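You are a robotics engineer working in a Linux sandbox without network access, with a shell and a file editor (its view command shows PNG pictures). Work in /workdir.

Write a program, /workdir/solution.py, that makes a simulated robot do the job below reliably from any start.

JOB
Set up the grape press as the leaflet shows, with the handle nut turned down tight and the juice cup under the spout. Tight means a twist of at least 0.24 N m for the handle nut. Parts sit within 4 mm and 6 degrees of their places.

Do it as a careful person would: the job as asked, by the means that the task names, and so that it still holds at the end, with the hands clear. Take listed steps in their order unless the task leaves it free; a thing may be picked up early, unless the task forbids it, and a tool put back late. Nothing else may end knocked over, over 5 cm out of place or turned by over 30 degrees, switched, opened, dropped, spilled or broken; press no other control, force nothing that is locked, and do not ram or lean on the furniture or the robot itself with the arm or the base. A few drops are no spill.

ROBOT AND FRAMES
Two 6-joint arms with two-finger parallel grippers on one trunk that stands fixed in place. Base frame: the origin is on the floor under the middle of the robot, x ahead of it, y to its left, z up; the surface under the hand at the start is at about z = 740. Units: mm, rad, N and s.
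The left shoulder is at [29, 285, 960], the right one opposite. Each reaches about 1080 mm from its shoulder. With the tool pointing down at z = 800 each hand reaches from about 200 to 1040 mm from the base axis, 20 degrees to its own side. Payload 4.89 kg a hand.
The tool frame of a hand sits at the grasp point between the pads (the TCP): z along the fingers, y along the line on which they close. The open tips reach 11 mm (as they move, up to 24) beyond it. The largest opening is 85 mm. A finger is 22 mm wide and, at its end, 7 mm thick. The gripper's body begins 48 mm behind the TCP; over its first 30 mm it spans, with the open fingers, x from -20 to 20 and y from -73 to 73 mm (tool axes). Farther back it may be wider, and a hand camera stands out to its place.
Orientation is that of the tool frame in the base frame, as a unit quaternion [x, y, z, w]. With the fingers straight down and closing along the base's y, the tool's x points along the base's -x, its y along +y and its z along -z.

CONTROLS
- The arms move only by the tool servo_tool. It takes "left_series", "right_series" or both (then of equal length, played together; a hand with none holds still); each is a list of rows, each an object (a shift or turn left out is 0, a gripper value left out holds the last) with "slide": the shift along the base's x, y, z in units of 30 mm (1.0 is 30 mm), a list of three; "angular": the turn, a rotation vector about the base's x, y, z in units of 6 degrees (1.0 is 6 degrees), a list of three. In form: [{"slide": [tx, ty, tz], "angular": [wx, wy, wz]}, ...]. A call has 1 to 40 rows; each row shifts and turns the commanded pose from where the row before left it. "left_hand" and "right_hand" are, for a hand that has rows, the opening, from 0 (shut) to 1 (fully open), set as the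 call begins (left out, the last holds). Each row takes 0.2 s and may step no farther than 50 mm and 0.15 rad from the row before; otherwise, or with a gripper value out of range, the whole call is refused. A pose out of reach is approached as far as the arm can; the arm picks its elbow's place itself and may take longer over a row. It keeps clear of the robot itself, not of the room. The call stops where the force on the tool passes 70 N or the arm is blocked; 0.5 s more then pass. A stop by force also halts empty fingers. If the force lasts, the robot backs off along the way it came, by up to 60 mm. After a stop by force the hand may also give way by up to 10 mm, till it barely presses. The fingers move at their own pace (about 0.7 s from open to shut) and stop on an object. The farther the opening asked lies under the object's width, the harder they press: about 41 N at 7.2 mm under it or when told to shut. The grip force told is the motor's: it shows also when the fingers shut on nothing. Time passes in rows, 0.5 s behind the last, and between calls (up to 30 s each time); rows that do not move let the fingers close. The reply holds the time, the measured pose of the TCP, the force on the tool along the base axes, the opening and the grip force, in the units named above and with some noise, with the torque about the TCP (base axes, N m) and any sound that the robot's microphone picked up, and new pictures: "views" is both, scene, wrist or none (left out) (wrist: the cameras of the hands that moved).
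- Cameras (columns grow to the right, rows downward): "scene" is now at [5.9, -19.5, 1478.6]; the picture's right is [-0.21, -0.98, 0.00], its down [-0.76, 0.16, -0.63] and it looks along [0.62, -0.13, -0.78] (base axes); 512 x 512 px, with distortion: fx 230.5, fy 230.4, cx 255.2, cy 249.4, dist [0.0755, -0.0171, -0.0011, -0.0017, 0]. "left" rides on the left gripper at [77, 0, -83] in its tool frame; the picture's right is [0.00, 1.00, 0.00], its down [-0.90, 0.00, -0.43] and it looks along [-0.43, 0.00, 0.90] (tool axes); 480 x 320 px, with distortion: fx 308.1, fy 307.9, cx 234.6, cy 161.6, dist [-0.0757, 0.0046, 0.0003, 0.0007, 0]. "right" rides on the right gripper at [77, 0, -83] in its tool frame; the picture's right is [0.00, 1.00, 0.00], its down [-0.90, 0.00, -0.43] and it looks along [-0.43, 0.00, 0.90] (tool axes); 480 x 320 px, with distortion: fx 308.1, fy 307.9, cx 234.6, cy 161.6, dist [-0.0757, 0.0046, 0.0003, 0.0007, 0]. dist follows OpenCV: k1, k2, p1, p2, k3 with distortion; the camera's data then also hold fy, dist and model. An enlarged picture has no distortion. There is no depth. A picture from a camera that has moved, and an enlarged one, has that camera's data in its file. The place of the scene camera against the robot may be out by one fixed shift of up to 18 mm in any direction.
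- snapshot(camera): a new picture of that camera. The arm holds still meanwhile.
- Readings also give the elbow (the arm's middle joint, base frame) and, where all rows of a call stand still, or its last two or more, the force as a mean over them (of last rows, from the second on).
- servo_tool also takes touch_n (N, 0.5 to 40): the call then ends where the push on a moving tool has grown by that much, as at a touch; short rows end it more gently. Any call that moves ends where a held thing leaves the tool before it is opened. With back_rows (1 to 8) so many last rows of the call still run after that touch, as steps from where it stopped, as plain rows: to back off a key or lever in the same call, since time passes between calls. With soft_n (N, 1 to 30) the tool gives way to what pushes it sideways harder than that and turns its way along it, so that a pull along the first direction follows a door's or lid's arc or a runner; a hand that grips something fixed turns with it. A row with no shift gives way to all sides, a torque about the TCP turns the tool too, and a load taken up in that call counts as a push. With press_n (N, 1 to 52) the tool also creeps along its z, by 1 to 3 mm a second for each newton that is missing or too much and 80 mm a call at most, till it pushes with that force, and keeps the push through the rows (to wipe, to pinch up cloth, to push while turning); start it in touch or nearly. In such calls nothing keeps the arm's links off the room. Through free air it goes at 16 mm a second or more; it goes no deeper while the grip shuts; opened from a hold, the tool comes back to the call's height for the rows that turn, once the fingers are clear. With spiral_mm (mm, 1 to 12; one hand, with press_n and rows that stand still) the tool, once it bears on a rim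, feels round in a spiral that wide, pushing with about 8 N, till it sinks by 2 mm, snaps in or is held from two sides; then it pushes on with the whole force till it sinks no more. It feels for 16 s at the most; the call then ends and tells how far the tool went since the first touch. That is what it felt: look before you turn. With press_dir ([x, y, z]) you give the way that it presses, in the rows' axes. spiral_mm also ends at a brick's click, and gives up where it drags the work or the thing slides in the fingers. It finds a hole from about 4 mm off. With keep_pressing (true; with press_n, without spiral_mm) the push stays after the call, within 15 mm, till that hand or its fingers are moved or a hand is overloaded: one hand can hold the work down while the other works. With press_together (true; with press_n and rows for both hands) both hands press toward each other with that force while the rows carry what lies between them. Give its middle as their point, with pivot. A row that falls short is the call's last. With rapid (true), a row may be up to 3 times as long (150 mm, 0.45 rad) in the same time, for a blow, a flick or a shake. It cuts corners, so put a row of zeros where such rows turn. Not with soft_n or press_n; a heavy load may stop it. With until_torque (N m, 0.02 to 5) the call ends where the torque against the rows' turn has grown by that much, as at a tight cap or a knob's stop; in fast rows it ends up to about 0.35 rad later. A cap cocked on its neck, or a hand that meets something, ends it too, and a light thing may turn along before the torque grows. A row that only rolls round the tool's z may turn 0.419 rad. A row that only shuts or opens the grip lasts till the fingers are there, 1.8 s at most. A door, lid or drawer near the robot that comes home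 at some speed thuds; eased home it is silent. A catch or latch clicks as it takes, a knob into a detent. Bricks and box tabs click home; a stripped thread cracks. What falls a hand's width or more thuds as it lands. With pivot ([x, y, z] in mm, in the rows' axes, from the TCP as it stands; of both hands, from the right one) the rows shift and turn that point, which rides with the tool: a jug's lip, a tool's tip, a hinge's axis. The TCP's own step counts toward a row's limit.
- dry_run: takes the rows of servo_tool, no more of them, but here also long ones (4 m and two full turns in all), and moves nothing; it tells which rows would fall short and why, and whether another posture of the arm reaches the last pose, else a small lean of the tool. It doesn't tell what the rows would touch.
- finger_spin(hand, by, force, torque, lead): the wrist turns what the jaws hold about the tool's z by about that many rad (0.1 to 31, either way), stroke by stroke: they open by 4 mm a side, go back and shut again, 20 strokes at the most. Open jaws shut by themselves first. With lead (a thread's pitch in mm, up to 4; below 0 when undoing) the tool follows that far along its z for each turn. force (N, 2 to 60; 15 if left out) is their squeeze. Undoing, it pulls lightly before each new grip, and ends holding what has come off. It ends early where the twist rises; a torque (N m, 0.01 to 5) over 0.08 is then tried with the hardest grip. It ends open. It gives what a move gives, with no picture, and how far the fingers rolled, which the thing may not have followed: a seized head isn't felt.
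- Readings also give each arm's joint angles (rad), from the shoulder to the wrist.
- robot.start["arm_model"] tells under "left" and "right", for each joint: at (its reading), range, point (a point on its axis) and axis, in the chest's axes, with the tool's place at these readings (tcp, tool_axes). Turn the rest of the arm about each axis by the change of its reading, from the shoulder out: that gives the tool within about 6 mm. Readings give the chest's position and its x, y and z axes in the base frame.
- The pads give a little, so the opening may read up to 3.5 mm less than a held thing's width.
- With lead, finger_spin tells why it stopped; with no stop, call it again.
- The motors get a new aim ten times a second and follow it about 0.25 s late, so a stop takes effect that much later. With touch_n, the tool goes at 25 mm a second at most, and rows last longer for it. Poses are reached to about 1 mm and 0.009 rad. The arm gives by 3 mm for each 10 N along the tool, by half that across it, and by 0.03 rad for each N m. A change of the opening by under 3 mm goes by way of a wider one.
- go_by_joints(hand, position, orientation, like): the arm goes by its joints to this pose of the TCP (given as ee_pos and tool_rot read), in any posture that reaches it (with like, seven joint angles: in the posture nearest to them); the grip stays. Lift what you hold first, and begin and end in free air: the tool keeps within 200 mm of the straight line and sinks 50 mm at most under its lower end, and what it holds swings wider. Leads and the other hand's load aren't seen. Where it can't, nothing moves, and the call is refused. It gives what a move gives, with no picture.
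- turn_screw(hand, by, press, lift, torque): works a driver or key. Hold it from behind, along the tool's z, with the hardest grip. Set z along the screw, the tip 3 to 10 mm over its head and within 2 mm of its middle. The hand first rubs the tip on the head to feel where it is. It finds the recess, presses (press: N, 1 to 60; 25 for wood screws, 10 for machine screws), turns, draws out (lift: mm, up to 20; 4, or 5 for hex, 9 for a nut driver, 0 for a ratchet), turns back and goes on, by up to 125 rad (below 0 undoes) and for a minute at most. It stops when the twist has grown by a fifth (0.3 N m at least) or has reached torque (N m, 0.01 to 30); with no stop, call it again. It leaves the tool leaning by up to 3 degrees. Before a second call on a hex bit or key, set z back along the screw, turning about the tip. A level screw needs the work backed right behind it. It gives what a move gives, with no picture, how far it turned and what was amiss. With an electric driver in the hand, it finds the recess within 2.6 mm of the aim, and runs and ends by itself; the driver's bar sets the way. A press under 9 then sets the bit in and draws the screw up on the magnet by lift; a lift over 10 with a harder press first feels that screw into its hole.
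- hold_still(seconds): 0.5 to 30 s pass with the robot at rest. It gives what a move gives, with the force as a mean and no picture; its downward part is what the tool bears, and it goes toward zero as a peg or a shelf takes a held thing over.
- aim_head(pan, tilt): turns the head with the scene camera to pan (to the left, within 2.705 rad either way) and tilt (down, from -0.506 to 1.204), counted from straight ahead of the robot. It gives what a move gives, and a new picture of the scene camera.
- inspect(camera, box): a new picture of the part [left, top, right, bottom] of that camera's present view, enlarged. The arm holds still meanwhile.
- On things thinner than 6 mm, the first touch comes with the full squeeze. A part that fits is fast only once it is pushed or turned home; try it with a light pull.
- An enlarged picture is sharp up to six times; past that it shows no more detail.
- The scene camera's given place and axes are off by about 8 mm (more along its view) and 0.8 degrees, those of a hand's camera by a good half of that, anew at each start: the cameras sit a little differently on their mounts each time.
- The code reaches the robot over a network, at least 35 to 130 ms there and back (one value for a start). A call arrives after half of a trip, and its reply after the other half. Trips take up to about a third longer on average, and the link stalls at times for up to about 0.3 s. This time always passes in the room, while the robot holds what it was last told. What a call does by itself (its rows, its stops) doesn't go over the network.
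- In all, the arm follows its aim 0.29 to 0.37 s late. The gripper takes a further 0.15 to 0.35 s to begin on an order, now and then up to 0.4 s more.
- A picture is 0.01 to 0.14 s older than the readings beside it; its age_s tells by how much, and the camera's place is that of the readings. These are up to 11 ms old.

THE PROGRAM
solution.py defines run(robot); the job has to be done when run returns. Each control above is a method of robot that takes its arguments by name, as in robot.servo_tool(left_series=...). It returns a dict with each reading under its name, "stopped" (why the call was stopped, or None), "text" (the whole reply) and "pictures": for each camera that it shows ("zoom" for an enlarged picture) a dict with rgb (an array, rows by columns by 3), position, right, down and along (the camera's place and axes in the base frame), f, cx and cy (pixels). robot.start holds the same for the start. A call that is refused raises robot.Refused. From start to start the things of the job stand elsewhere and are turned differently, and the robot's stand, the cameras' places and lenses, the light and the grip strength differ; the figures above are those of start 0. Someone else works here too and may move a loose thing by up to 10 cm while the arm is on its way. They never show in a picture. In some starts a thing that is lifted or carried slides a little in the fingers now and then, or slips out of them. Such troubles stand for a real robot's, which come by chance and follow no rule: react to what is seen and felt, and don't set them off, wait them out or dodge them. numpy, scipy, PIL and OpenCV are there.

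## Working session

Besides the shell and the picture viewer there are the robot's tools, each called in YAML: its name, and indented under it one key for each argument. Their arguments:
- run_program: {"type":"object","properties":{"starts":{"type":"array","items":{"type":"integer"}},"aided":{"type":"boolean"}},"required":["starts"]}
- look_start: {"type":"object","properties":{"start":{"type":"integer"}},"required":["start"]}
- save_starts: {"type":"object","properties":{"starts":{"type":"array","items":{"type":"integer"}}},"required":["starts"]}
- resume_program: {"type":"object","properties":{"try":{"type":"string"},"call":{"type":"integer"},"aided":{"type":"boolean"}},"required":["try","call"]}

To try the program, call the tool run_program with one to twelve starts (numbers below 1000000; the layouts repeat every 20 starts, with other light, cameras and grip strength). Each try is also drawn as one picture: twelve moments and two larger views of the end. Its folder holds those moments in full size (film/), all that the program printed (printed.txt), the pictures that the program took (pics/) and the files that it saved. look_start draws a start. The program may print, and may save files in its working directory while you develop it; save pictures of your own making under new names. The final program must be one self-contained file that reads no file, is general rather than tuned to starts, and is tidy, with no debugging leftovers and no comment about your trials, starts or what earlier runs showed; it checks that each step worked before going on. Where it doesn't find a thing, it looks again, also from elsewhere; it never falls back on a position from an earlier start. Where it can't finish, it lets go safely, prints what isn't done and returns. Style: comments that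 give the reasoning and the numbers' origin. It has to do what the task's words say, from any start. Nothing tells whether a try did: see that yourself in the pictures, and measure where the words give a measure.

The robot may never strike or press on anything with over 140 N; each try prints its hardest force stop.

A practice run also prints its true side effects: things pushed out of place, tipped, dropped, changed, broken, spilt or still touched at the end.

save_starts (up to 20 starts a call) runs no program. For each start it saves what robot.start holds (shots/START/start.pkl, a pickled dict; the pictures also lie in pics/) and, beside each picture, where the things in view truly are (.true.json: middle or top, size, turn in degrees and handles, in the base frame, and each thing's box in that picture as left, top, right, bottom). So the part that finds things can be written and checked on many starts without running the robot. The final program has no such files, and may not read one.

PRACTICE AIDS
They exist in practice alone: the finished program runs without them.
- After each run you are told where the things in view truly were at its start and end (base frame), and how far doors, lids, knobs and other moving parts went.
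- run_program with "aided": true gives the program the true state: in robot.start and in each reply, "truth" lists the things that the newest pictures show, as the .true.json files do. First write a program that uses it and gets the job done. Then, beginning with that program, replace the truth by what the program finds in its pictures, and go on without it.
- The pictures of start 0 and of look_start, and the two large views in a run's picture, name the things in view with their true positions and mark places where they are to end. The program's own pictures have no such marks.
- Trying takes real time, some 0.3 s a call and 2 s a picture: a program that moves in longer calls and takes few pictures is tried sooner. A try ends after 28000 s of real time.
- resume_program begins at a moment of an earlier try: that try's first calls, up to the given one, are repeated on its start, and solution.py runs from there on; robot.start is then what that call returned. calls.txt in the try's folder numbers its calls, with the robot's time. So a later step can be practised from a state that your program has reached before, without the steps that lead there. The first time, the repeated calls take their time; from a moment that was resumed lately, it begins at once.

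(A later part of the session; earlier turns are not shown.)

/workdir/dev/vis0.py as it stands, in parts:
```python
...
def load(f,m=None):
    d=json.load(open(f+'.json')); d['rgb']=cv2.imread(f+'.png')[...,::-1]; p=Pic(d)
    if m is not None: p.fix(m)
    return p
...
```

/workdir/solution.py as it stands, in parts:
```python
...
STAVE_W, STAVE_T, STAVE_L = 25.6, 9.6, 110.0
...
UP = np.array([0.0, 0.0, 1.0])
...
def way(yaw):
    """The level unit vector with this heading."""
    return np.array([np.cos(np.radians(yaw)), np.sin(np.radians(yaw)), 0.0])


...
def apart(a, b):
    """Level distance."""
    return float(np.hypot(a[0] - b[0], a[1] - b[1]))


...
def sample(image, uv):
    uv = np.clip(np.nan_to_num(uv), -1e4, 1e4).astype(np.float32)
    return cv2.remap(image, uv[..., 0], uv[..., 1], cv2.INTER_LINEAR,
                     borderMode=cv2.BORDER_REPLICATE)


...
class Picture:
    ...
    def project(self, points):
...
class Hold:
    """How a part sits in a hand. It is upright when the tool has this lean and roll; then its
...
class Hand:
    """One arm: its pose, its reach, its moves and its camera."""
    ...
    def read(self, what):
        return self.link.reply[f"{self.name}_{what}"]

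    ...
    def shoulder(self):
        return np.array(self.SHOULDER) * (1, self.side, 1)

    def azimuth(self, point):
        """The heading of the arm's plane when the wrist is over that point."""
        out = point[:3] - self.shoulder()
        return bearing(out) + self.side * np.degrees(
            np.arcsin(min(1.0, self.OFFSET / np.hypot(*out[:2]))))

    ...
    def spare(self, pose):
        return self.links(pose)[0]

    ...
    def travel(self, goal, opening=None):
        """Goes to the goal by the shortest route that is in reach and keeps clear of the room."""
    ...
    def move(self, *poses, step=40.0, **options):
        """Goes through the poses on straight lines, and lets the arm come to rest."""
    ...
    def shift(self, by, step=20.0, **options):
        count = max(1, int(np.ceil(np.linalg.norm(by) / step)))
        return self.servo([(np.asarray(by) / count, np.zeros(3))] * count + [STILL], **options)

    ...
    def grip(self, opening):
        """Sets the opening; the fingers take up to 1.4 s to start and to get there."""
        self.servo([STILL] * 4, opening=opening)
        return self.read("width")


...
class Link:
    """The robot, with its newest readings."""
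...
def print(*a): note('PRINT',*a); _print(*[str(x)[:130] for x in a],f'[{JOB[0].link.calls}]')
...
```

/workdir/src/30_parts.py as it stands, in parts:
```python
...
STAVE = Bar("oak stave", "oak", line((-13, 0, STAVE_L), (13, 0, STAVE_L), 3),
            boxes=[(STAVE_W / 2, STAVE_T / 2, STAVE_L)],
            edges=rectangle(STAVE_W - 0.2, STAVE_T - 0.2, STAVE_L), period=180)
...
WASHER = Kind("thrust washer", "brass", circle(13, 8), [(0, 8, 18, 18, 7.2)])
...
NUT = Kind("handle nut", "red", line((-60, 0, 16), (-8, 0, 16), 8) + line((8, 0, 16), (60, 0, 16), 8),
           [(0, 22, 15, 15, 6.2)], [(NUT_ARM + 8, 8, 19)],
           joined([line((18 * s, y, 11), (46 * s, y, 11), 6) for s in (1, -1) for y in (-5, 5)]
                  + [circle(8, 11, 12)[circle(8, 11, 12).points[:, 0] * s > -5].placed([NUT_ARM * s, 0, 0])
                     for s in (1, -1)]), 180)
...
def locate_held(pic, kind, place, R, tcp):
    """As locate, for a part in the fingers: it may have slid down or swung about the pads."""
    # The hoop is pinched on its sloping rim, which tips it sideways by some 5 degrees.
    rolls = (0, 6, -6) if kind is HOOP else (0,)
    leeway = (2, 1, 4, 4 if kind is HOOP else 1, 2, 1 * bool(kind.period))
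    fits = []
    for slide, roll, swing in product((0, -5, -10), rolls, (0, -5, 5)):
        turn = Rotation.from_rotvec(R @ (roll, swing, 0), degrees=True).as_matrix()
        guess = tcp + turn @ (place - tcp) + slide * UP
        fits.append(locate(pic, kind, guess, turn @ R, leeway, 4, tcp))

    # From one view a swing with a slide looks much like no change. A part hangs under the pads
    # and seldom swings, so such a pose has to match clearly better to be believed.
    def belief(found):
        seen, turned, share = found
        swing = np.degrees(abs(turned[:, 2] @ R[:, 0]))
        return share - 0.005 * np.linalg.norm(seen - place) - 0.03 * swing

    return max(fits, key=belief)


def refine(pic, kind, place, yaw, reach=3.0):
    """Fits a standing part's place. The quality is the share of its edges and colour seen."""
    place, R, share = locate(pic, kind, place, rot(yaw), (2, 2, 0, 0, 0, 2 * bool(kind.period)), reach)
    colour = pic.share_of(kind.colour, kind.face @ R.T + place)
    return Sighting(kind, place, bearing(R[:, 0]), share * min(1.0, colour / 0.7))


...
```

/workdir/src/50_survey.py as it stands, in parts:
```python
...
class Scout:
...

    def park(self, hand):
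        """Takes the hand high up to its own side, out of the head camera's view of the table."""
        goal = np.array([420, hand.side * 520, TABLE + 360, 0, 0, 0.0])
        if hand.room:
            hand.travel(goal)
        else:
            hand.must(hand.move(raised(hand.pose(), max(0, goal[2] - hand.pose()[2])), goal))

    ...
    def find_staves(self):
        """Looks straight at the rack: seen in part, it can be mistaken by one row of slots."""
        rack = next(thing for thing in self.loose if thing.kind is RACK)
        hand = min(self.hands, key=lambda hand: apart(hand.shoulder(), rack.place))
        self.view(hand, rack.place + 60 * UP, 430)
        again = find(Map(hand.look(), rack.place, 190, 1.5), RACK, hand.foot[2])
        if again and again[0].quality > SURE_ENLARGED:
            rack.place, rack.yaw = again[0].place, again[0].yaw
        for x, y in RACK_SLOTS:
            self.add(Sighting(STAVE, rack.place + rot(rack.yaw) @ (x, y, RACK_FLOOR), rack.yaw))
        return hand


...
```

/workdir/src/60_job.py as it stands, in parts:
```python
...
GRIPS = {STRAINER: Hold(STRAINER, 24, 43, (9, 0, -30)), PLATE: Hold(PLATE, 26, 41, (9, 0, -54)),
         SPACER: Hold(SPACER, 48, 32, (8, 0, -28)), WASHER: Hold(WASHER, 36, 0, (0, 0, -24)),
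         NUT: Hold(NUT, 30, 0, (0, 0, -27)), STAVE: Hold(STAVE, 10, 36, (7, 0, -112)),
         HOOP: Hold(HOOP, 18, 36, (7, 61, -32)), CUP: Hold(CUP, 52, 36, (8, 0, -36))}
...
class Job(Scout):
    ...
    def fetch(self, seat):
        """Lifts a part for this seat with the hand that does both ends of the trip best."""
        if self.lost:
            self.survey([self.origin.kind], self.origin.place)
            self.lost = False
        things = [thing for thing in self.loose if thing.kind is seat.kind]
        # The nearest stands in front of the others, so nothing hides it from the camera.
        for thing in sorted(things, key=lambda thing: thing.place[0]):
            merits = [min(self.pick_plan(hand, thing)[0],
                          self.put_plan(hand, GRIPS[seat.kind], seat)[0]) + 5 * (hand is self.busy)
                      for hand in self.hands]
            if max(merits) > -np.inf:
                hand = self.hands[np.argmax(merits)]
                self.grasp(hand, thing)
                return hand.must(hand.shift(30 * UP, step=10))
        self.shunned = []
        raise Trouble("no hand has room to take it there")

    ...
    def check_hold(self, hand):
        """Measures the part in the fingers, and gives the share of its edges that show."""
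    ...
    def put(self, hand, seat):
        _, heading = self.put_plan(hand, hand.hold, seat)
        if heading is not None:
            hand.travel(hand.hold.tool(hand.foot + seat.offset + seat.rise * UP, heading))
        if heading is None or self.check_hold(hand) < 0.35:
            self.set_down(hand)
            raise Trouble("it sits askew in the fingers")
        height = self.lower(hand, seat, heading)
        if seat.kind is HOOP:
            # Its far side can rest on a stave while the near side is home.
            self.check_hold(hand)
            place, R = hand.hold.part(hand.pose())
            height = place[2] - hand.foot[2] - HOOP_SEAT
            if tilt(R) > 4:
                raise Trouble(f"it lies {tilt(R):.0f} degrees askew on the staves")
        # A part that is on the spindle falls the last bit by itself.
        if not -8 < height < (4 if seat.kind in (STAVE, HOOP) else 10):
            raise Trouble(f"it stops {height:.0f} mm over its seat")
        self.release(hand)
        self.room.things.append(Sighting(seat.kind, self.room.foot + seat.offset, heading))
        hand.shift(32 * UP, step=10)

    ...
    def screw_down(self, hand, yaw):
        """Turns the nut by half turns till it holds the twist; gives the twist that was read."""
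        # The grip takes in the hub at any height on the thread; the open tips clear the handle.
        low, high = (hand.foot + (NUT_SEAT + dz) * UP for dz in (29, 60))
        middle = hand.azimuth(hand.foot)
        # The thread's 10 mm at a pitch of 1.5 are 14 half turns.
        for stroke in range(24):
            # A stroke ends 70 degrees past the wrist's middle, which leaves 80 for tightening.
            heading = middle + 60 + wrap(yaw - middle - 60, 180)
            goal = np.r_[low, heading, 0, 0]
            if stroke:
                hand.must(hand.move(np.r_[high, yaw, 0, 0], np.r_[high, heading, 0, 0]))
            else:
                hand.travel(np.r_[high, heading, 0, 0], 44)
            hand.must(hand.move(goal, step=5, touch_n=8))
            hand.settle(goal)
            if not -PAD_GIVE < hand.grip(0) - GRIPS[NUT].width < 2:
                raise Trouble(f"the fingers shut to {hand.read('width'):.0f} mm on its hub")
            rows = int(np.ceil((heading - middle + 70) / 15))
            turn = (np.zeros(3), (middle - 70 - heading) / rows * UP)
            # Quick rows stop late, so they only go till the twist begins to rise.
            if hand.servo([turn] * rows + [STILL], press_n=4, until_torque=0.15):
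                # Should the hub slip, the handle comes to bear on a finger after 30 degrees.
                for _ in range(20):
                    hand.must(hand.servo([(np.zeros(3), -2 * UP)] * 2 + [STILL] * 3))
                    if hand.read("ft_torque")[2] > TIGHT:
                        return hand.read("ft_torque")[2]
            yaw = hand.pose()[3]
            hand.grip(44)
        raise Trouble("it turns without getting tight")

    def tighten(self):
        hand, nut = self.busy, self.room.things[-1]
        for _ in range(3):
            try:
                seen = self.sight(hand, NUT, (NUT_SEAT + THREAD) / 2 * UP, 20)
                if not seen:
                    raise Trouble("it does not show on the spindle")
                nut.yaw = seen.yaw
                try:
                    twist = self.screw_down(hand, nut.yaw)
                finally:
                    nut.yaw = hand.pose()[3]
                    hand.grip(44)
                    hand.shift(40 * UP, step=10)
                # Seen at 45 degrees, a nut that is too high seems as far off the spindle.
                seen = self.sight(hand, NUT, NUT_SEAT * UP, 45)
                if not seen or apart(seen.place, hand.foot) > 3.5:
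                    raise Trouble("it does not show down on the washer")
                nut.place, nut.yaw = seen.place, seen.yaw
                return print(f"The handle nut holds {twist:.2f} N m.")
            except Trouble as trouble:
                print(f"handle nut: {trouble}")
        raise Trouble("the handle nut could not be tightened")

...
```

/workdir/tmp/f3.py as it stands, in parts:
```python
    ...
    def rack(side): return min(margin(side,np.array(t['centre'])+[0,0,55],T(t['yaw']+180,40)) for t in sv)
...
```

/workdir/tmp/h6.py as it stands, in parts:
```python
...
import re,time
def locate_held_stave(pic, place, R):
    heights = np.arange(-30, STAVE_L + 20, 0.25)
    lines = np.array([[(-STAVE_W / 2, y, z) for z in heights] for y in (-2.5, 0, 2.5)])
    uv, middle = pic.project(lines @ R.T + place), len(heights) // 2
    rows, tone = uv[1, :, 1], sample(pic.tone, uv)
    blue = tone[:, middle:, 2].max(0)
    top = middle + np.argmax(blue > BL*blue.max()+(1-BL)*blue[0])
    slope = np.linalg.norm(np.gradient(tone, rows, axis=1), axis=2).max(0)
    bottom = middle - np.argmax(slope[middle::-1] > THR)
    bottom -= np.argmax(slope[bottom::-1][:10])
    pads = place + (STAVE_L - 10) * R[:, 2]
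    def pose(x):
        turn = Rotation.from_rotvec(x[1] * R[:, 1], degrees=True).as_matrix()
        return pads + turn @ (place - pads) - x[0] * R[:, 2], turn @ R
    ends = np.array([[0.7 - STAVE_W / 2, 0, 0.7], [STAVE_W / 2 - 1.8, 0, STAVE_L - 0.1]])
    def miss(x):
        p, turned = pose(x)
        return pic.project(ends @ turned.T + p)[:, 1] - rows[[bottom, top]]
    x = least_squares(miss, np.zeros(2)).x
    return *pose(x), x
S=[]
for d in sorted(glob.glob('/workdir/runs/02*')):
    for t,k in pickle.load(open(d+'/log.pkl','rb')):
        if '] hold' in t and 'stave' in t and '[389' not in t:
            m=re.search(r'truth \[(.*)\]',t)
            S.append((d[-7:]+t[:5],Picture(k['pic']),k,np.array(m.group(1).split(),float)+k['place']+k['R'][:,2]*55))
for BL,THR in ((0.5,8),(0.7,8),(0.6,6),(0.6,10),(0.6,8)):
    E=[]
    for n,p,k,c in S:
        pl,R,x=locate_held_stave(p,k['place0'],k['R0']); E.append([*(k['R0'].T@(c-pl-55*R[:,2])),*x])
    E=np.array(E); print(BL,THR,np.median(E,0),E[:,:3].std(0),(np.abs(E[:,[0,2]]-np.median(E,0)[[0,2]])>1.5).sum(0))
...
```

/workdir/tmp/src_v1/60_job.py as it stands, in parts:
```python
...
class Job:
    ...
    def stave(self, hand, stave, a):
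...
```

```bash
cd /workdir && python - <<'EOF'
p='src/30_parts.py'; s=open(p).read()
s=s.replace('''def refine(pic''','''def locate_held_stave(pic, place, R):
    """The camera sees a held stave edge-on: its top tells the slide, and its foot the swing."""
    heights = np.arange(-30, STAVE_L + 20, 0.25)
    lines = np.array([[(-STAVE_W / 2, y, z) for z in heights] for y in (-2.5, 0, 2.5)])
    uv, middle = pic.project(lines @ R.T + place), len(heights) // 2
    rows, tone = uv[1, :, 1], sample(pic.tone, uv)
    # Its top face is unevenly lit, but oak has much less blue than the wall or the leaflet.
    blue = tone[:, middle:, 2].max(0)
    top = middle + np.argmax(blue > 0.6 * blue.max() + 0.4 * blue[0])
    # Its foot may show against more oak, but the wood's own grain has slopes under 8.
    slope = np.linalg.norm(np.gradient(tone, rows, axis=1), axis=2).max(0)
    foot = middle - np.argmax(slope[middle::-1] > 8)
    foot -= np.argmax(slope[foot::-1][:10])
    pads = place + (STAVE_L - 10) * R[:, 2]
    corners = np.array([[0.7 - STAVE_W / 2, 0, 0.7], [STAVE_W / 2 - 1.8, 0, STAVE_L]])     # rounded

    def pose(slide, swing):
        turn = Rotation.from_rotvec(swing * R[:, 1], degrees=True).as_matrix()
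        return pads + turn @ (place - pads) - slide * R[:, 2], turn @ R

    def misses(x):
        seen, turned = pose(*x)
        return pic.project(corners @ turned.T + seen)[:, 1] - rows[[foot, top]]

    slide, swing = least_squares(misses, np.zeros(2)).x
    # The pads hold its last 20 mm, so anything beyond these bounds is not the stave.
    return *pose(slide, swing), float(-3 < slide < 17 and abs(swing) < 12)


def refine(pic''')
s=s.replace('''    # The hoop is pinched on its sloping rim, which tips it sideways by some 5 degrees.
''','''    if kind is STAVE:
        return locate_held_stave(pic, place, R)
    # The hoop is pinched on its sloping rim, which tips it sideways by some 5 degrees.
''')
open(p,'w').write(s)
p='src/60_job.py'; s=open(p).read()
s=s.replace("WASHER: Hold(WASHER, 36, 0, (0, 0, -24))","WASHER: Hold(WASHER, 36, 6, (2, 0, -24.5))").replace("NUT: Hold(NUT, 30, 0, (0, 0, -27))","NUT: Hold(NUT, 30, 8, (2, 0, -28))")
s=s.replace("""        if heading is None or self.check_hold(hand) < 0.35:
""","""        # A stave that does not show well is still tried, as feeling for a socket does no harm.
        if heading is None or self.check_hold(hand) < 0.35 and seat.kind is not STAVE:
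""")
open(p,'w').write(s)
EOF
cat src/*.py > solution.py; cat >> solution.py <<'EOF'

def run(robot):
    np.set_printoptions(precision=1,suppress=True)
    robot.start['pictures'].update({n:robot.snapshot(camera=n)['pictures'][n] for n in ('left','right')})
    link=Link(robot); h=Hand(link,'left')
    print(h.pose())
    h.move(np.r_[h.pose()[:2],1100,h.pose()[3:]])
    h.move(np.r_[780,10,1080,0,0,0])
    for x,z,hd in ((810,1020,0),(830,1014,0),(830,1014,-90),(830,1014,60),(830,1030,0),(830,1050,0),(840,1050,0)):
        g=np.r_[x,10,z,hd,0,0.]; t=link.reply['clock']; s=h.move(g); print(g,round(h.spare(g),1),h.pose(),s,round(link.reply['clock']-t,1),[l[:150] for l in link.reply['text'].splitlines() if 'short' in l or 'reach' in l],np.round(h.read('joint angles'),2)[3])
EOF
```

```text
(no output)
```

resume_program:
  try: "021_start13"
  call: 387

```text
start 13: the program ran to its end; ended at 781 s after 11 calls; force stops 0; side effects: none; picture: runs/022_start13/film.png
truly, at the start (base frame, mm): strainer disc middle [616.0, 216.0, 752.0], turned 134.0 degrees; pressing plate middle [714.0, -206.0, 771.0], turned 84.0 degrees; oak spacer middle [854.0, 352.0, 755.0], turned -110.0 degrees; oak spacer middle [585.0, 59.0, 755.0], turned -151.0 degrees; thrust washer middle [616.0, -37.0, 744.0], turned 45.0 degrees; oak stave middle [726.0, 265.0, 801.0], turned 175.0 degrees; oak stave middle [766.0, 261.0, 801.0], turned 175.0 degrees; oak stave middle [806.0, 257.0, 801.0], turned 175.0 degrees; oak stave middle [846.0, 253.0, 801.0], turned 175.0 degrees; oak stave middle [886.0, 249.0, 801.0], turned 175.0 degrees; oak stave middle [721.0, 213.0, 801.0], turned 175.0 degrees; oak stave middle [761.0, 209.0, 801.0], turned 175.0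 degrees; oak stave middle [801.0, 205.0, 801.0], turned 175.0 degrees; oak stave middle [841.0, 201.0, 801.0], turned 175.0 degrees; oak stave middle [881.0, 198.0, 801.0], turned 175.0 degrees; basket hoop middle [865.0, -189.0, 751.0], turned 81.0 degrees
truly, at the end (base frame, mm): pressing plate middle [830.0, 9.0, 855.0], turned 110.0 degrees; oak spacer middle [830.0, 10.0, 931.0], turned -133.0 degrees; oak spacer middle [830.0, 10.0, 901.0], turned -161.0 degrees; thrust washer middle [616.0, -37.0, 744.0], turned 45.0 degrees; oak stave middle [864.0, -38.0, 855.0], turned -144.0 degrees; oak stave middle [886.0, 28.0, 855.0], turned 108.0 degrees; oak stave middle [774.0, -8.0, 855.0], turned 108.0 degrees; oak stave middle [830.0, -49.0, 855.0], turned 180.0 degrees; oak stave middle [795.0, -38.0, 855.0], turned 144.0 degrees; oak stave middle [886.0, -8.0, 855.0], turned -108.0 degrees; oak stave middle [774.0, 28.0, 855.0], turned -108.0 degrees; oak stave middle [796.0, 58.0, 855.0], turned -144.0 degrees; oak stave middle [865.0, 58.0, 855.0], turned 144.0 degrees; basket hoop middle [830.0, 8.0, 901.0], turned 84.0 degrees; juice cup middle [685.0, -56.0, 761.0], turned 95.0 degrees; handle nut middle [629.0, -168.0, 751.0], turned -93.0 degrees
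[822.6  12.7 972.9 -20.   32.5   0.2]
[ 810.   10. 1020.    0.    0.    0.] 12.9 [ 810.2   10.5 1020.3   -0.1   -0.2    0.1] None 1.5 [] 0.35
[ 830.   10. 1014.    0.    0.    0.] -1.5 [ 830.    11.  1013.6    0.3   -0.1   -0.3] None 1.3 [] 0.08
[ 830.   10. 1014.  -90.    0.    0.] -1.5 [ 830.4    8.9 1012.6  -90.1    0.2    0. ] None 3.7 [] 0.03
[ 830.   10. 1014.   60.    0.    0.] -1.5 [ 830.4   11.2 1014.8   60.     0.1   -0.2] None 5.6 [] 0.08
[ 830.   10. 1030.    0.    0.    0.] -7.4 [ 829.3   11.2 1018.2   43.1    0.1   -0.1] None 1.2 ['left hand out of reach, approached as far as the arm can: row 3 (row 3: joint 3 at its end (1 is at the shoulder); short by 3.0 mm and 0.052 rad)'] 0.05
[ 830.   10. 1050.    0.    0.    0.] -15.2 [ 827.8   12.  1026.2   30.9    0.2   -0.4] None 1.3 ['left hand out of reach, approached as far as the arm can: row 3 (row 3: joint 3 at its end (1 is at the shoulder); short by 6.0 mm and 0.105 rad)'] 0.02
[ 840.   10. 1050.    0.    0.    0.] -23.4 [ 827.6   12.4 1028.6   27.9    0.3   -0.6] None 0.9 ['left hand out of reach, approached as far as the arm can: row 1 (row 1: joint 3 at its end (1 is at the shoulder); short by 4.0 mm and 0.052 rad)'] 0.02
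```

```bash
cd /workdir && python - <<'EOF'
p='src/60_job.py'; s=open(p).read()
s=s.replace("""        middle = hand.azimuth(hand.foot)
        # The thread's""","""        middle = hand.azimuth(hand.foot)
        # Over a far press the arm is at full stretch, so it draws back a little as it rises.
        high -= np.clip(9 - hand.spare(np.r_[high, middle, 0, 0]), 0, 11) * way(middle)
        # The thread's""")
s=s.replace("hand.travel(np.r_[high, heading, 0, 0], 44)","hand.travel(np.r_[high, heading, 0, 0], 52)").replace("hand.grip(44)","hand.grip(52)")
s=s.replace("""        hand, nut = self.busy, self.room.things[-1]
""","""        hand, nut = self.nearest_hand(self.room.foot), self.room.things[-1]
""")
s=s.replace("""                    hand.shift(40 * UP, step=10)
                # Seen at 45""","""                    hand.shift(30 * UP, step=10)
                # Seen at 45""")
open(p,'w').write(s)
p='src/50_survey.py'; s=open(p).read()
s=s.replace("""        hand = min(self.hands, key=lambda hand: apart(hand.shoulder(), rack.place))
""","""        hand = self.nearest_hand(rack.place)
""")
s=s.replace("""    def park(self, hand):""","""    def nearest_hand(self, place):
        return min(self.hands, key=lambda hand: apart(hand.shoulder(), place))

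    def park(self, hand):""")
open(p,'w').write(s)
EOF
cat src/*.py dev/trace.py > solution.py && python -c "import ast;ast.parse(open('solution.py').read())"
```

```text
(no output)
```

run_program:
  starts: [13,10,14,18,19,25,33,20]
  aided: true

```text
start 13: the program ran to its end; ended at 1046 s after 479 calls; force stops 0; side effects: none; picture: runs/023_start13/film.png
truly, at the start (base frame, mm): strainer disc middle [616.0, 216.0, 752.0], turned 134.0 degrees; pressing plate middle [714.0, -206.0, 771.0], turned 84.0 degrees; oak spacer middle [854.0, 352.0, 755.0], turned -110.0 degrees; oak spacer middle [585.0, 59.0, 755.0], turned -151.0 degrees; thrust washer middle [616.0, -37.0, 744.0], turned 45.0 degrees; oak stave middle [726.0, 265.0, 801.0], turned 175.0 degrees; oak stave middle [766.0, 261.0, 801.0], turned 175.0 degrees; oak stave middle [806.0, 257.0, 801.0], turned 175.0 degrees; oak stave middle [846.0, 253.0, 801.0], turned 175.0 degrees; oak stave middle [886.0, 249.0, 801.0], turned 175.0 degrees; oak stave middle [721.0, 213.0, 801.0], turned 175.0 degrees; oak stave middle [761.0, 209.0, 801.0], turned 175.0 degrees; oak stave middle [801.0, 205.0, 801.0], turned 175.0 degrees; oak stave middle [841.0, 201.0, 801.0], turned 175.0 degrees; oak stave middle [881.0, 198.0, 801.0], turned 175.0 degrees; basket hoop middle [865.0, -189.0, 751.0], turned 81.0 degrees
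truly, at the end (base frame, mm): pressing plate middle [829.0, 10.0, 855.0], turned 107.0 degrees; oak spacer middle [830.0, 10.0, 931.0], turned -130.0 degrees; oak spacer middle [830.0, 9.0, 901.0], turned -162.0 degrees; thrust washer middle [831.0, 10.0, 950.0], turned 54.0 degrees; oak stave middle [886.0, -8.0, 855.0], turned -108.0 degrees; oak stave middle [774.0, 28.0, 855.0], turned -108.0 degrees; oak stave middle [774.0, -8.0, 855.0], turned 108.0 degrees; oak stave middle [830.0, -49.0, 855.0], turned -180.0 degrees; oak stave middle [795.0, -38.0, 855.0], turned 144.0 degrees; oak stave middle [886.0, 28.0, 855.0], turned 108.0 degrees; oak stave middle [865.0, -37.0, 855.0], turned -144.0 degrees; oak stave middle [795.0, 58.0, 855.0], turned -144.0 degrees; oak stave middle [865.0, 58.0, 855.0], turned 144.0 degrees; oak stave middle [830.0, 69.0, 855.0], turned 180.0 degrees; basket hoop middle [830.0, 9.0, 901.0], turned 85.0 degrees; juice cup middle [685.0, -56.0, 761.0], turned 95.0 degrees
oak stave: the fingers have closed on less than they held [88]
handle nut: the left arm has no clear way to [ 725.   47. 1136.] [479]
handle nut: the left arm has no clear way to [ 761.   34. 1162.] [479]
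handle nut: the left arm has no clear way to [ 761.   34. 1162.] [479]
Stopped: the handle nut could not be tightened. Not done: handle nut, cup. [479]
The hand could not be taken away: the left arm has no clear way to [ 420.  520. 1100.]. [479]

start 10: the program ran to its end; ended at 1121 s after 481 calls; force stops 0; side effects: none; picture: runs/023_start10/film.png
truly, at the start (base frame, mm): strainer disc middle [598.0, 152.0, 752.0], turned -101.0 degrees; pressing plate middle [648.0, -320.0, 771.0], turned 175.0 degrees; oak spacer middle [865.0, 245.0, 755.0], turned 120.0 degrees; oak spacer middle [614.0, -58.0, 755.0], turned 90.0 degrees; thrust washer middle [538.0, -355.0, 744.0], turned 117.0 degrees; oak stave middle [695.0, 151.0, 801.0], turned -180.0 degrees; oak stave middle [735.0, 151.0, 801.0], turned -180.0 degrees; oak stave middle [775.0, 151.0, 801.0], turned -180.0 degrees; oak stave middle [815.0, 151.0, 801.0], turned -180.0 degrees; oak stave middle [855.0, 151.0, 801.0], turned -180.0 degrees; oak stave middle [695.0, 99.0, 801.0], turned -180.0 degrees; oak stave middle [735.0, 99.0, 801.0], turned -180.0 degrees; oak stave middle [775.0, 99.0, 801.0], turned -180.0 degrees; oak stave middle [815.0, 99.0, 801.0], turned -180.0 degrees; oak stave middle [855.0, 99.0, 801.0], turned -180.0 degrees; basket hoop middle [804.0, -371.0, 751.0], turned 175.0 degrees
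truly, at the end (base frame, mm): strainer disc middle [780.0, -91.0, 812.0], turned -122.0 degrees; pressing plate middle [779.0, -90.0, 855.0], turned -175.0 degrees; oak spacer middle [780.0, -91.0, 931.0], turned 90.0 degrees; oak spacer middle [780.0, -89.0, 901.0], turned 91.0 degrees; oak stave middle [814.0, -138.0, 855.0], turned -144.0 degrees; oak stave middle [724.0, -71.0, 855.0], turned -108.0 degrees; oak stave middle [780.0, -149.0, 855.0], turned 180.0 degrees; oak stave middle [724.0, -108.0, 855.0], turned 108.0 degrees; oak stave middle [815.0, -42.0, 855.0], turned 144.0 degrees; oak stave middle [836.0, -108.0, 855.0], turned -108.0 degrees; oak stave middle [836.0, -72.0, 855.0], turned 108.0 degrees; oak stave middle [745.0, -42.0, 855.0], turned -144.0 degrees; oak stave middle [745.0, -138.0, 855.0], turned 144.0 degrees; basket hoop middle [780.0, -91.0, 901.0], turned -166.0 degrees; juice cup middle [654.0, -89.0, 761.0], turned -3.0 degrees; handle nut middle [780.0, -90.0, 965.0], turned -18.0 degrees
The handle nut holds 0.74 N m. [462]
The press is set up. [480]

start 14: the program ran to its end; ended at 1098 s after 513 calls; force stops 0; side effects: none; picture: runs/023_start14/film.png
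truly, at the start (base frame, mm): strainer disc middle [571.0, 46.0, 752.0], turned 90.0 degrees; pressing plate middle [661.0, -409.0, 771.0], turned 86.0 degrees; oak spacer middle [608.0, -61.0, 755.0], turned 100.0 degrees; oak spacer middle [606.0, -148.0, 755.0], turned 64.0 degrees; thrust washer middle [596.0, -242.0, 744.0], turned -1.0 degrees; oak stave middle [725.0, 28.0, 801.0], turned 171.0 degrees; oak stave middle [764.0, 21.0, 801.0], turned 171.0 degrees; oak stave middle [804.0, 15.0, 801.0], turned 171.0 degrees; oak stave middle [843.0, 9.0, 801.0], turned 171.0 degrees; oak stave middle [883.0, 3.0, 801.0], turned 171.0 degrees; oak stave middle [717.0, -24.0, 801.0], turned 171.0 degrees; oak stave middle [756.0, -30.0, 801.0], turned 171.0 degrees; oak stave middle [796.0, -36.0, 801.0], turned 171.0 degrees; oak stave middle [835.0, -42.0, 801.0], turned 171.0 degrees; oak stave middle [875.0, -48.0, 801.0], turned 171.0 degrees; basket hoop middle [848.0, -394.0, 751.0], turned 86.0 degrees
truly, at the end (base frame, mm): strainer disc middle [780.0, -190.0, 812.0], turned 70.0 degrees; pressing plate middle [780.0, -190.0, 855.0], turned 106.0 degrees; oak spacer middle [780.0, -191.0, 931.0], turned 88.0 degrees; oak spacer middle [780.0, -190.0, 901.0], turned 63.0 degrees; thrust washer middle [779.0, -190.0, 950.0], turned 38.0 degrees; oak stave middle [724.0, -208.0, 855.0], turned 108.0 degrees; oak stave middle [724.0, -172.0, 855.0], turned -108.0 degrees; oak stave middle [815.0, -142.0, 855.0], turned 144.0 degrees; oak stave middle [745.0, -142.0, 855.0], turned -144.0 degrees; oak stave middle [780.0, -131.0, 855.0], turned 180.0 degrees; oak stave middle [836.0, -172.0, 855.0], turned 108.0 degrees; oak stave middle [836.0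, -208.0, 855.0], turned -108.0 degrees; oak stave middle [745.0, -238.0, 855.0], turned 144.0 degrees; oak stave middle [815.0, -238.0, 855.0], turned -144.0 degrees; oak stave middle [780.0, -249.0, 855.0], turned 180.0 degrees; basket hoop middle [779.0, -190.0, 901.0], turned 95.0 degrees
basket hoop: the fingers have closed on less than they held [286]
The handle nut holds 0.74 N m. [488]
The press is set up. [512]

start 18: the program ran to its end; ended at 1055 s after 467 calls; force stops 0; side effects: none; picture: runs/023_start18/film.png
truly, at the start (base frame, mm): strainer disc middle [423.0, 180.0, 752.0], turned 89.0 degrees; pressing plate middle [494.0, -327.0, 771.0], turned 85.0 degrees; oak spacer middle [490.0, 54.0, 755.0], turned -106.0 degrees; oak spacer middle [423.0, -60.0, 755.0], turned 86.0 degrees; thrust washer middle [400.0, -145.0, 744.0], turned 157.0 degrees; oak stave middle [535.0, 183.0, 801.0], turned -179.0 degrees; oak stave middle [575.0, 183.0, 801.0], turned -179.0 degrees; oak stave middle [615.0, 184.0, 801.0], turned -179.0 degrees; oak stave middle [655.0, 185.0, 801.0], turned -179.0 degrees; oak stave middle [695.0, 186.0, 801.0], turned -179.0 degrees; oak stave middle [536.0, 131.0, 801.0], turned -179.0 degrees; oak stave middle [576.0, 131.0, 801.0], turned -179.0 degrees; oak stave middle [616.0, 132.0, 801.0], turned -179.0 degrees; oak stave middle [656.0, 133.0, 801.0], turned -179.0 degrees; oak stave middle [696.0, 134.0, 801.0], turned -179.0 degrees; basket hoop middle [649.0, -299.0, 751.0], turned 170.0 degrees
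truly, at the end (base frame, mm): pressing plate middle [629.0, -90.0, 855.0], turned 98.0 degrees; oak spacer middle [630.0, -89.0, 931.0], turned -126.0 degrees; oak spacer middle [630.0, -90.0, 901.0], turned 76.0 degrees; thrust washer middle [630.0, -91.0, 950.0], turned 177.0 degrees; oak stave middle [665.0, -138.0, 855.0], turned -144.0 degrees; oak stave middle [574.0, -72.0, 855.0], turned -108.0 degrees; oak stave middle [630.0, -149.0, 855.0], turned 180.0 degrees; oak stave middle [574.0, -108.0, 855.0], turned -72.0 degrees; oak stave middle [665.0, -42.0, 855.0], turned 144.0 degrees; oak stave middle [595.0, -42.0, 855.0], turned -144.0 degrees; oak stave middle [686.0, -72.0, 855.0], turned -72.0 degrees; oak stave middle [595.0, -138.0, 855.0], turned 144.0 degrees; basket hoop middle [630.0, -90.0, 901.0], turned -173.0 degrees; juice cup middle [504.0, -89.0, 761.0], turned -16.0 degrees; handle nut middle [630.0, -90.0, 965.0], turned -17.0 degrees; beech pusher middle [525.0, 500.0, 796.0], turned 90.0 degrees
The handle nut holds 0.65 N m. [448]
The press is set up. [466]

start 19: the program ran to its end; ended at 1048 s after 459 calls; force stops 0; side effects: none; picture: runs/023_start19/film.png
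truly, at the start (base frame, mm): strainer disc middle [634.0, 138.0, 752.0], turned -169.0 degrees; pressing plate middle [715.0, -323.0, 771.0], turned 86.0 degrees; oak spacer middle [617.0, 23.0, 755.0], turned -35.0 degrees; oak spacer middle [620.0, -58.0, 755.0], turned 92.0 degrees; thrust washer middle [605.0, -124.0, 744.0], turned -42.0 degrees; oak stave middle [767.0, 101.0, 801.0], turned 179.0 degrees; oak stave middle [807.0, 100.0, 801.0], turned 179.0 degrees; oak stave middle [847.0, 99.0, 801.0], turned 179.0 degrees; oak stave middle [887.0, 98.0, 801.0], turned 179.0 degrees; oak stave middle [927.0, 98.0, 801.0], turned 179.0 degrees; oak stave middle [766.0, 49.0, 801.0], turned 179.0 degrees; oak stave middle [806.0, 48.0, 801.0], turned 179.0 degrees; oak stave middle [846.0, 47.0, 801.0], turned 179.0 degrees; oak stave middle [886.0, 46.0, 801.0], turned 179.0 degrees; oak stave middle [926.0, 46.0, 801.0], turned 179.0 degrees; basket hoop middle [871.0, -302.0, 751.0], turned 96.0 degrees
truly, at the end (base frame, mm): strainer disc middle [831.0, -90.0, 812.0], turned 171.0 degrees; pressing plate middle [830.0, -90.0, 855.0], turned 105.0 degrees; oak spacer middle [830.0, -90.0, 901.0], turned -36.0 degrees; oak spacer middle [830.0, -90.0, 931.0], turned 82.0 degrees; oak stave middle [886.0, -108.0, 855.0], turned -108.0 degrees; oak stave middle [774.0, -72.0, 855.0], turned -108.0 degrees; oak stave middle [795.0, -42.0, 855.0], turned -144.0 degrees; oak stave middle [865.0, -42.0, 855.0], turned 144.0 degrees; oak stave middle [795.0, -138.0, 855.0], turned 144.0 degrees; oak stave middle [864.0, -138.0, 855.0], turned -144.0 degrees; oak stave middle [886.0, -72.0, 855.0], turned 108.0 degrees; oak stave middle [830.0, -149.0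, 855.0], turned -180.0 degrees; oak stave middle [774.0, -108.0, 855.0], turned 108.0 degrees; basket hoop middle [830.0, -90.0, 901.0], turned 103.0 degrees; juice cup middle [705.0, -90.0, 761.0], turned 94.0 degrees; handle nut middle [830.0, -90.0, 965.0], turned 163.0 degrees
The handle nut holds 0.61 N m. [432]
The press is set up. [458]

start 25: the program ran to its end; ended at 1051 s after 464 calls; force stops 0; side effects: none; picture: runs/023_start25/film.png
truly, at the start (base frame, mm): strainer disc middle [634.0, 219.0, 752.0], turned 103.0 degrees; pressing plate middle [705.0, -265.0, 771.0], turned 90.0 degrees; oak spacer middle [629.0, 115.0, 755.0], turned 72.0 degrees; oak spacer middle [608.0, -10.0, 755.0], turned 155.0 degrees; thrust washer middle [626.0, -82.0, 744.0], turned 147.0 degrees; oak stave middle [750.0, 213.0, 801.0], turned 168.0 degrees; oak stave middle [789.0, 205.0, 801.0], turned 168.0 degrees; oak stave middle [828.0, 196.0, 801.0], turned 168.0 degrees; oak stave middle [867.0, 188.0, 801.0], turned 168.0 degrees; oak stave middle [906.0, 180.0, 801.0], turned 168.0 degrees; oak stave middle [739.0, 162.0, 801.0], turned 168.0 degrees; oak stave middle [778.0, 154.0, 801.0], turned 168.0 degrees; oak stave middle [817.0, 145.0, 801.0], turned 168.0 degrees; oak stave middle [856.0, 137.0, 801.0], turned 168.0 degrees; oak stave middle [895.0, 129.0, 801.0], turned 168.0 degrees; basket hoop middle [863.0, -245.0, 751.0], turned 108.0 degrees
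truly, at the end (base frame, mm): pressing plate middle [830.0, -41.0, 855.0], turned 114.0 degrees; oak spacer middle [830.0, -40.0, 931.0], turned 63.0 degrees; oak spacer middle [830.0, -40.0, 901.0], turned 146.0 degrees; thrust washer middle [830.0, -39.0, 950.0], turned 147.0 degrees; oak stave middle [886.0, -58.0, 855.0], turned -108.0 degrees; oak stave middle [774.0, -22.0, 855.0], turned -108.0 degrees; oak stave middle [795.0, 8.0, 855.0], turned -144.0 degrees; oak stave middle [795.0, -88.0, 855.0], turned 144.0 degrees; oak stave middle [864.0, -88.0, 855.0], turned -144.0 degrees; oak stave middle [886.0, -22.0, 855.0], turned 108.0 degrees; oak stave middle [830.0, -99.0, 855.0], turned 180.0 degrees; oak stave middle [774.0, -58.0, 855.0], turned 108.0 degrees; oak stave middle [865.0, 7.0, 855.0], turned 144.0 degrees; basket hoop middle [829.0, -41.0, 901.0], turned 123.0 degrees; juice cup middle [705.0, -40.0, 761.0], turned 52.0 degrees; handle nut middle [830.0, -40.0, 965.0], turned -16.0 degrees
The handle nut holds 0.60 N m. [441]
The press is set up. [463]

start 33: the program ran to its end; ended at 1040 s after 473 calls; force stops 0; side effects: none; picture: runs/023_start33/film.png
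truly, at the start (base frame, mm): strainer disc middle [616.0, 216.0, 752.0], turned 134.0 degrees; pressing plate middle [714.0, -206.0, 771.0], turned 84.0 degrees; oak spacer middle [854.0, 352.0, 755.0], turned -110.0 degrees; oak spacer middle [585.0, 59.0, 755.0], turned -151.0 degrees; thrust washer middle [616.0, -37.0, 744.0], turned 45.0 degrees; oak stave middle [726.0, 265.0, 801.0], turned 175.0 degrees; oak stave middle [766.0, 261.0, 801.0], turned 175.0 degrees; oak stave middle [806.0, 257.0, 801.0], turned 175.0 degrees; oak stave middle [846.0, 253.0, 801.0], turned 175.0 degrees; oak stave middle [886.0, 249.0, 801.0], turned 175.0 degrees; oak stave middle [721.0, 213.0, 801.0], turned 175.0 degrees; oak stave middle [761.0, 209.0, 801.0], turned 175.0 degrees; oak stave middle [801.0, 205.0, 801.0], turned 175.0 degrees; oak stave middle [841.0, 201.0, 801.0], turned 175.0 degrees; oak stave middle [881.0, 198.0, 801.0], turned 175.0 degrees; basket hoop middle [865.0, -189.0, 751.0], turned 81.0 degrees
truly, at the end (base frame, mm): pressing plate middle [830.0, 10.0, 855.0], turned 104.0 degrees; oak spacer middle [830.0, 10.0, 931.0], turned -130.0 degrees; oak spacer middle [831.0, 10.0, 901.0], turned -162.0 degrees; thrust washer middle [830.0, 10.0, 950.0], turned 55.0 degrees; oak stave middle [865.0, -38.0, 855.0], turned -144.0 degrees; oak stave middle [886.0, 28.0, 855.0], turned 108.0 degrees; oak stave middle [774.0, -8.0, 855.0], turned 108.0 degrees; oak stave middle [795.0, -37.0, 855.0], turned 144.0 degrees; oak stave middle [830.0, 69.0, 855.0], turned -180.0 degrees; oak stave middle [774.0, 28.0, 855.0], turned -108.0 degrees; oak stave middle [796.0, 58.0, 855.0], turned -144.0 degrees; oak stave middle [830.0, -49.0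, 855.0], turned -180.0 degrees; oak stave middle [865.0, 58.0, 855.0], turned 144.0 degrees; basket hoop middle [829.0, 10.0, 901.0], turned 87.0 degrees; juice cup middle [685.0, -56.0, 761.0], turned 95.0 degrees; handle nut middle [830.0, 10.0, 965.0], turned -56.0 degrees
handle nut: the left arm has no clear way to [ 724.   48. 1136.] [473]
handle nut: the left arm has no clear way to [ 761.   35. 1162.] [473]
handle nut: the left arm has no clear way to [ 761.   35. 1162.] [473]
Stopped: the handle nut could not be tightened. Not done: handle nut, cup. [473]
The hand could not be taken away: the left arm has no clear way to [ 420.  520. 1100.]. [473]

start 20: the program ran to its end; ended at 1074 s after 507 calls; force stops 0; side effects: none; picture: runs/023_start20/film.png
truly, at the start (base frame, mm): strainer disc middle [539.0, 150.0, 752.0], turned 64.0 degrees; pressing plate middle [605.0, -351.0, 771.0], turned 125.0 degrees; oak spacer middle [515.0, 2.0, 755.0], turned -73.0 degrees; oak spacer middle [544.0, -83.0, 755.0], turned 8.0 degrees; thrust washer middle [571.0, -145.0, 744.0], turned 97.0 degrees; oak stave middle [670.0, 207.0, 801.0], turned 174.0 degrees; oak stave middle [710.0, 203.0, 801.0], turned 174.0 degrees; oak stave middle [750.0, 198.0, 801.0], turned 174.0 degrees; oak stave middle [790.0, 194.0, 801.0], turned 174.0 degrees; oak stave middle [830.0, 190.0, 801.0], turned 174.0 degrees; oak stave middle [665.0, 155.0, 801.0], turned 174.0 degrees; oak stave middle [705.0, 151.0, 801.0], turned 174.0 degrees; oak stave middle [744.0, 147.0, 801.0], turned 174.0 degrees; oak stave middle [784.0, 143.0, 801.0], turned 174.0 degrees; oak stave middle [824.0, 138.0, 801.0], turned 174.0 degrees; basket hoop middle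 [758.0, -279.0, 751.0], turned 90.0 degrees
truly, at the end (base frame, mm): strainer disc middle [731.0, -90.0, 812.0], turned 45.0 degrees; pressing plate middle [729.0, -90.0, 855.0], turned 145.0 degrees; oak spacer middle [730.0, -90.0, 901.0], turned -83.0 degrees; oak spacer middle [730.0, -90.0, 931.0], turned 17.0 degrees; oak stave middle [765.0, -138.0, 855.0], turned -144.0 degrees; oak stave middle [695.0, -42.0, 855.0], turned -144.0 degrees; oak stave middle [674.0, -108.0, 855.0], turned 108.0 degrees; oak stave middle [730.0, -31.0, 855.0], turned -180.0 degrees; oak stave middle [764.0, -43.0, 855.0], turned 144.0 degrees; oak stave middle [786.0, -108.0, 855.0], turned -108.0 degrees; oak stave middle [674.0, -72.0, 855.0], turned -108.0 degrees; oak stave middle [786.0, -72.0, 855.0], turned 108.0 degrees; oak stave middle [730.0, -149.0, 855.0], turned 180.0 degrees; oak stave middle [696.0, -138.0, 855.0], turned 144.0 degrees; basket hoop middle [729.0, -91.0, 901.0], turned 104.0 degrees; juice cup middle [605.0, -90.0, 761.0], turned 92.0 degrees
strainer disc: the fingers have closed on less than they held [53]
The handle nut holds 0.64 N m. [485]
The press is set up. [506]
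```

```bash
cd /workdir && grep -h -B2 -A4 'closed on less' runs/023*/trace.txt | cut -c1-200; grep -c 'TOUCH' runs/023*/trace.txt; grep -h 'lowered' runs/023*/trace.txt | awk '{for(i=1;i<=NF;i++) if($i=="calls"){k=$4 $5; n[k]++; s[k]+=$(i+1); if($(i+1)>m[k])m[k]=$(i+1)}} END{for(k in n) print k,n[k],s[k]/n[k],m[k]}'
```

```text
[88 t212] SOUND ['heard: thud']
[88 t212] STOP stopped in row 17 (right hand): the held thing left the tool; the commanded pose is now the measured one {} [  9.3  50.1 187.1] [-1.1  1.8  2.8] 0.20
[88 t212] PRINT oak stave: the fingers have closed on less than they held
[93 t224] find 1.50 oak stave 0.86@801,205 0.86@761,208 0.81@726,265 0.81@840,201 0.81@765,260 0.77@783,126 0.75@845,253 0.73@885,249 0.71@811,266 0.70@805,256 0.60@762,112 0.51@857,176
[96 t233] grasp oak stave shift [ 0.03 -0.07  0.  ] yaw -0.19 q 0.66 truth [-1.8  0.5 -0.4]
[107 t252] hold r oak stave shift [ 0.1  0.  -5.7] turn [-0.  -0.5  0. ] q 1.00 ADOPT truth [-1.6  1.  -0.8]
[115 t266] lowered oak stave 0.02 calls 8 [-2.  -2.4  8.9] 33.00
--
[286 t594] SOUND ['heard: thud']
[286 t594] STOP stopped in row 14 (right hand): the held thing left the tool; the commanded pose is now the measured one {} [  43.3 -126.   254.5] [ 0.4 -1.4 -1.6] 0.10
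[286 t594] PRINT basket hoop: the fingers have closed on less than they held
[290 t600] find 1.50 basket hoop 0.93@883,-425 0.28@764,-183 0.22@860,-409
[292 t603] grasp basket hoop shift [-0.01  0.02  0.  ] yaw 0 q 0.62 truth [-1.3 -0.6 -0.7]
[300 t619] hold r basket hoop shift [3.5 1.4 5.7] turn [ 5.5 -0.6 -0. ] q 0.89 ADOPT truth [-1.7 -1.5  0.7]
[304 t629] lowered basket hoop -0.53 calls 4 [-0.1 -0.3  6.8] 37.10
--
[46 t108] grasp strainer disc shift [0.   0.01 0.  ] yaw 0 q 0.67 truth [ 0.12 -0.49  0.33]
[53 t121] STOP stopped in row 8 (left hand): the held thing left the tool; the commanded pose is now the measured one {} [-191.7  240.4  185.1] [-1.4  0.8  0.3] 0.40
[53 t121] PRINT strainer disc: the fingers have closed on less than they held
[57 t127] find 1.50 strainer disc 0.78@537,153 0.29@504,262 0.28@665,292
[59 t131] grasp strainer disc shift [-0.01  0.    0.  ] yaw 0 q 0.74 truth [-0.17 -0.77  0.33]
[68 t148] hold l strainer disc shift [0.52 0.23 0.39] turn [ 0.15  0.63 -0.01] q 0.73  truth [-0.82  0.42 -0.1 ]
[72 t162] TOUCH {'touch_n': 12} [ 0.6  0.3 60.3] [ 0.3 -0.9 -1.3] 23.10
runs/023_start10/trace.txt:3
runs/023_start13/trace.txt:0
runs/023_start14/trace.txt:8
runs/023_start18/trace.txt:7
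runs/023_start19/trace.txt:2
runs/023_start20/trace.txt:10
runs/023_start25/trace.txt:2
runs/023_start33/trace.txt:3
thrustwasher 8 4.875 8
handlenut 8 5 8
pressingplate 8 4.625 8
baskethoop 8 4.625 8
strainerdisc 8 6.25 9
oakstave 80 5.8625 23
oakspacer 16 4.9375 8
```

```bash
cd /workdir && python - <<'EOF'
import pickle,numpy as np
for t,k in pickle.load(open('runs/023_start13/log.pkl','rb')):
    if 'grasp oak stave' in t: print(t[:12],np.round(k['place']),round(k['q'],2))
EOF
sed -n '80,97p' runs/023_start13/calls.txt | cut -c1-160; ls runs/023_start13/pics | sed -n '28,50p' | tr '\n' ' '
```

```text
[82 t199] gr [841.  58. 746.] 0.69
[96 t233] gr [728. 265. 746.] 0.66
[119 t275] g [762. 209. 746.] 0.83
[135 t310] g [767. 261. 746.] 0.82
[159 t358] g [781. 126. 746.] 0.85
[175 t391] g [801. 205. 746.] 0.88
[194 t425] g [807. 257. 746.] 0.66
[211 t460] g [841. 201. 746.] 0.76
[230 t494] g [846. 253. 746.] 0.76
[249 t531] g [881. 197. 746.] 0.91
[265 t562] g [886. 249. 746.] 0.86
80 194.1 s servo_tool
81 198.8 s servo_tool
82 198.9 s inspect
83 200.4 s servo_tool
84 203.8 s servo_tool
85 204.9 s servo_tool
86 207.0 s servo_tool
87 208.5 s servo_tool
88 212.3 s servo_tool
89 213.8 s servo_tool
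90 215.8 s servo_tool
91 220.2 s servo_tool
92 223.9 s servo_tool
93 224.0 s snapshot
94 228.4 s servo_tool
95 233.4 s servo_tool
96 233.5 s inspect
97 235.0 s servo_tool
029_zoom.png 031_zoom.json 031_zoom.png 034_zoom.json 034_zoom.png 036_zoom.json 036_zoom.png 037_right.json 037_right.png 038_right.json 038_right.png 041_right.json 041_right.png 042_zoom.json 042_zoom.png 045_right.json 045_right.png 049_left.json 049_left.png 050_zoom.json 050_zoom.png 052_zoom.json 052_zoom.png 
```

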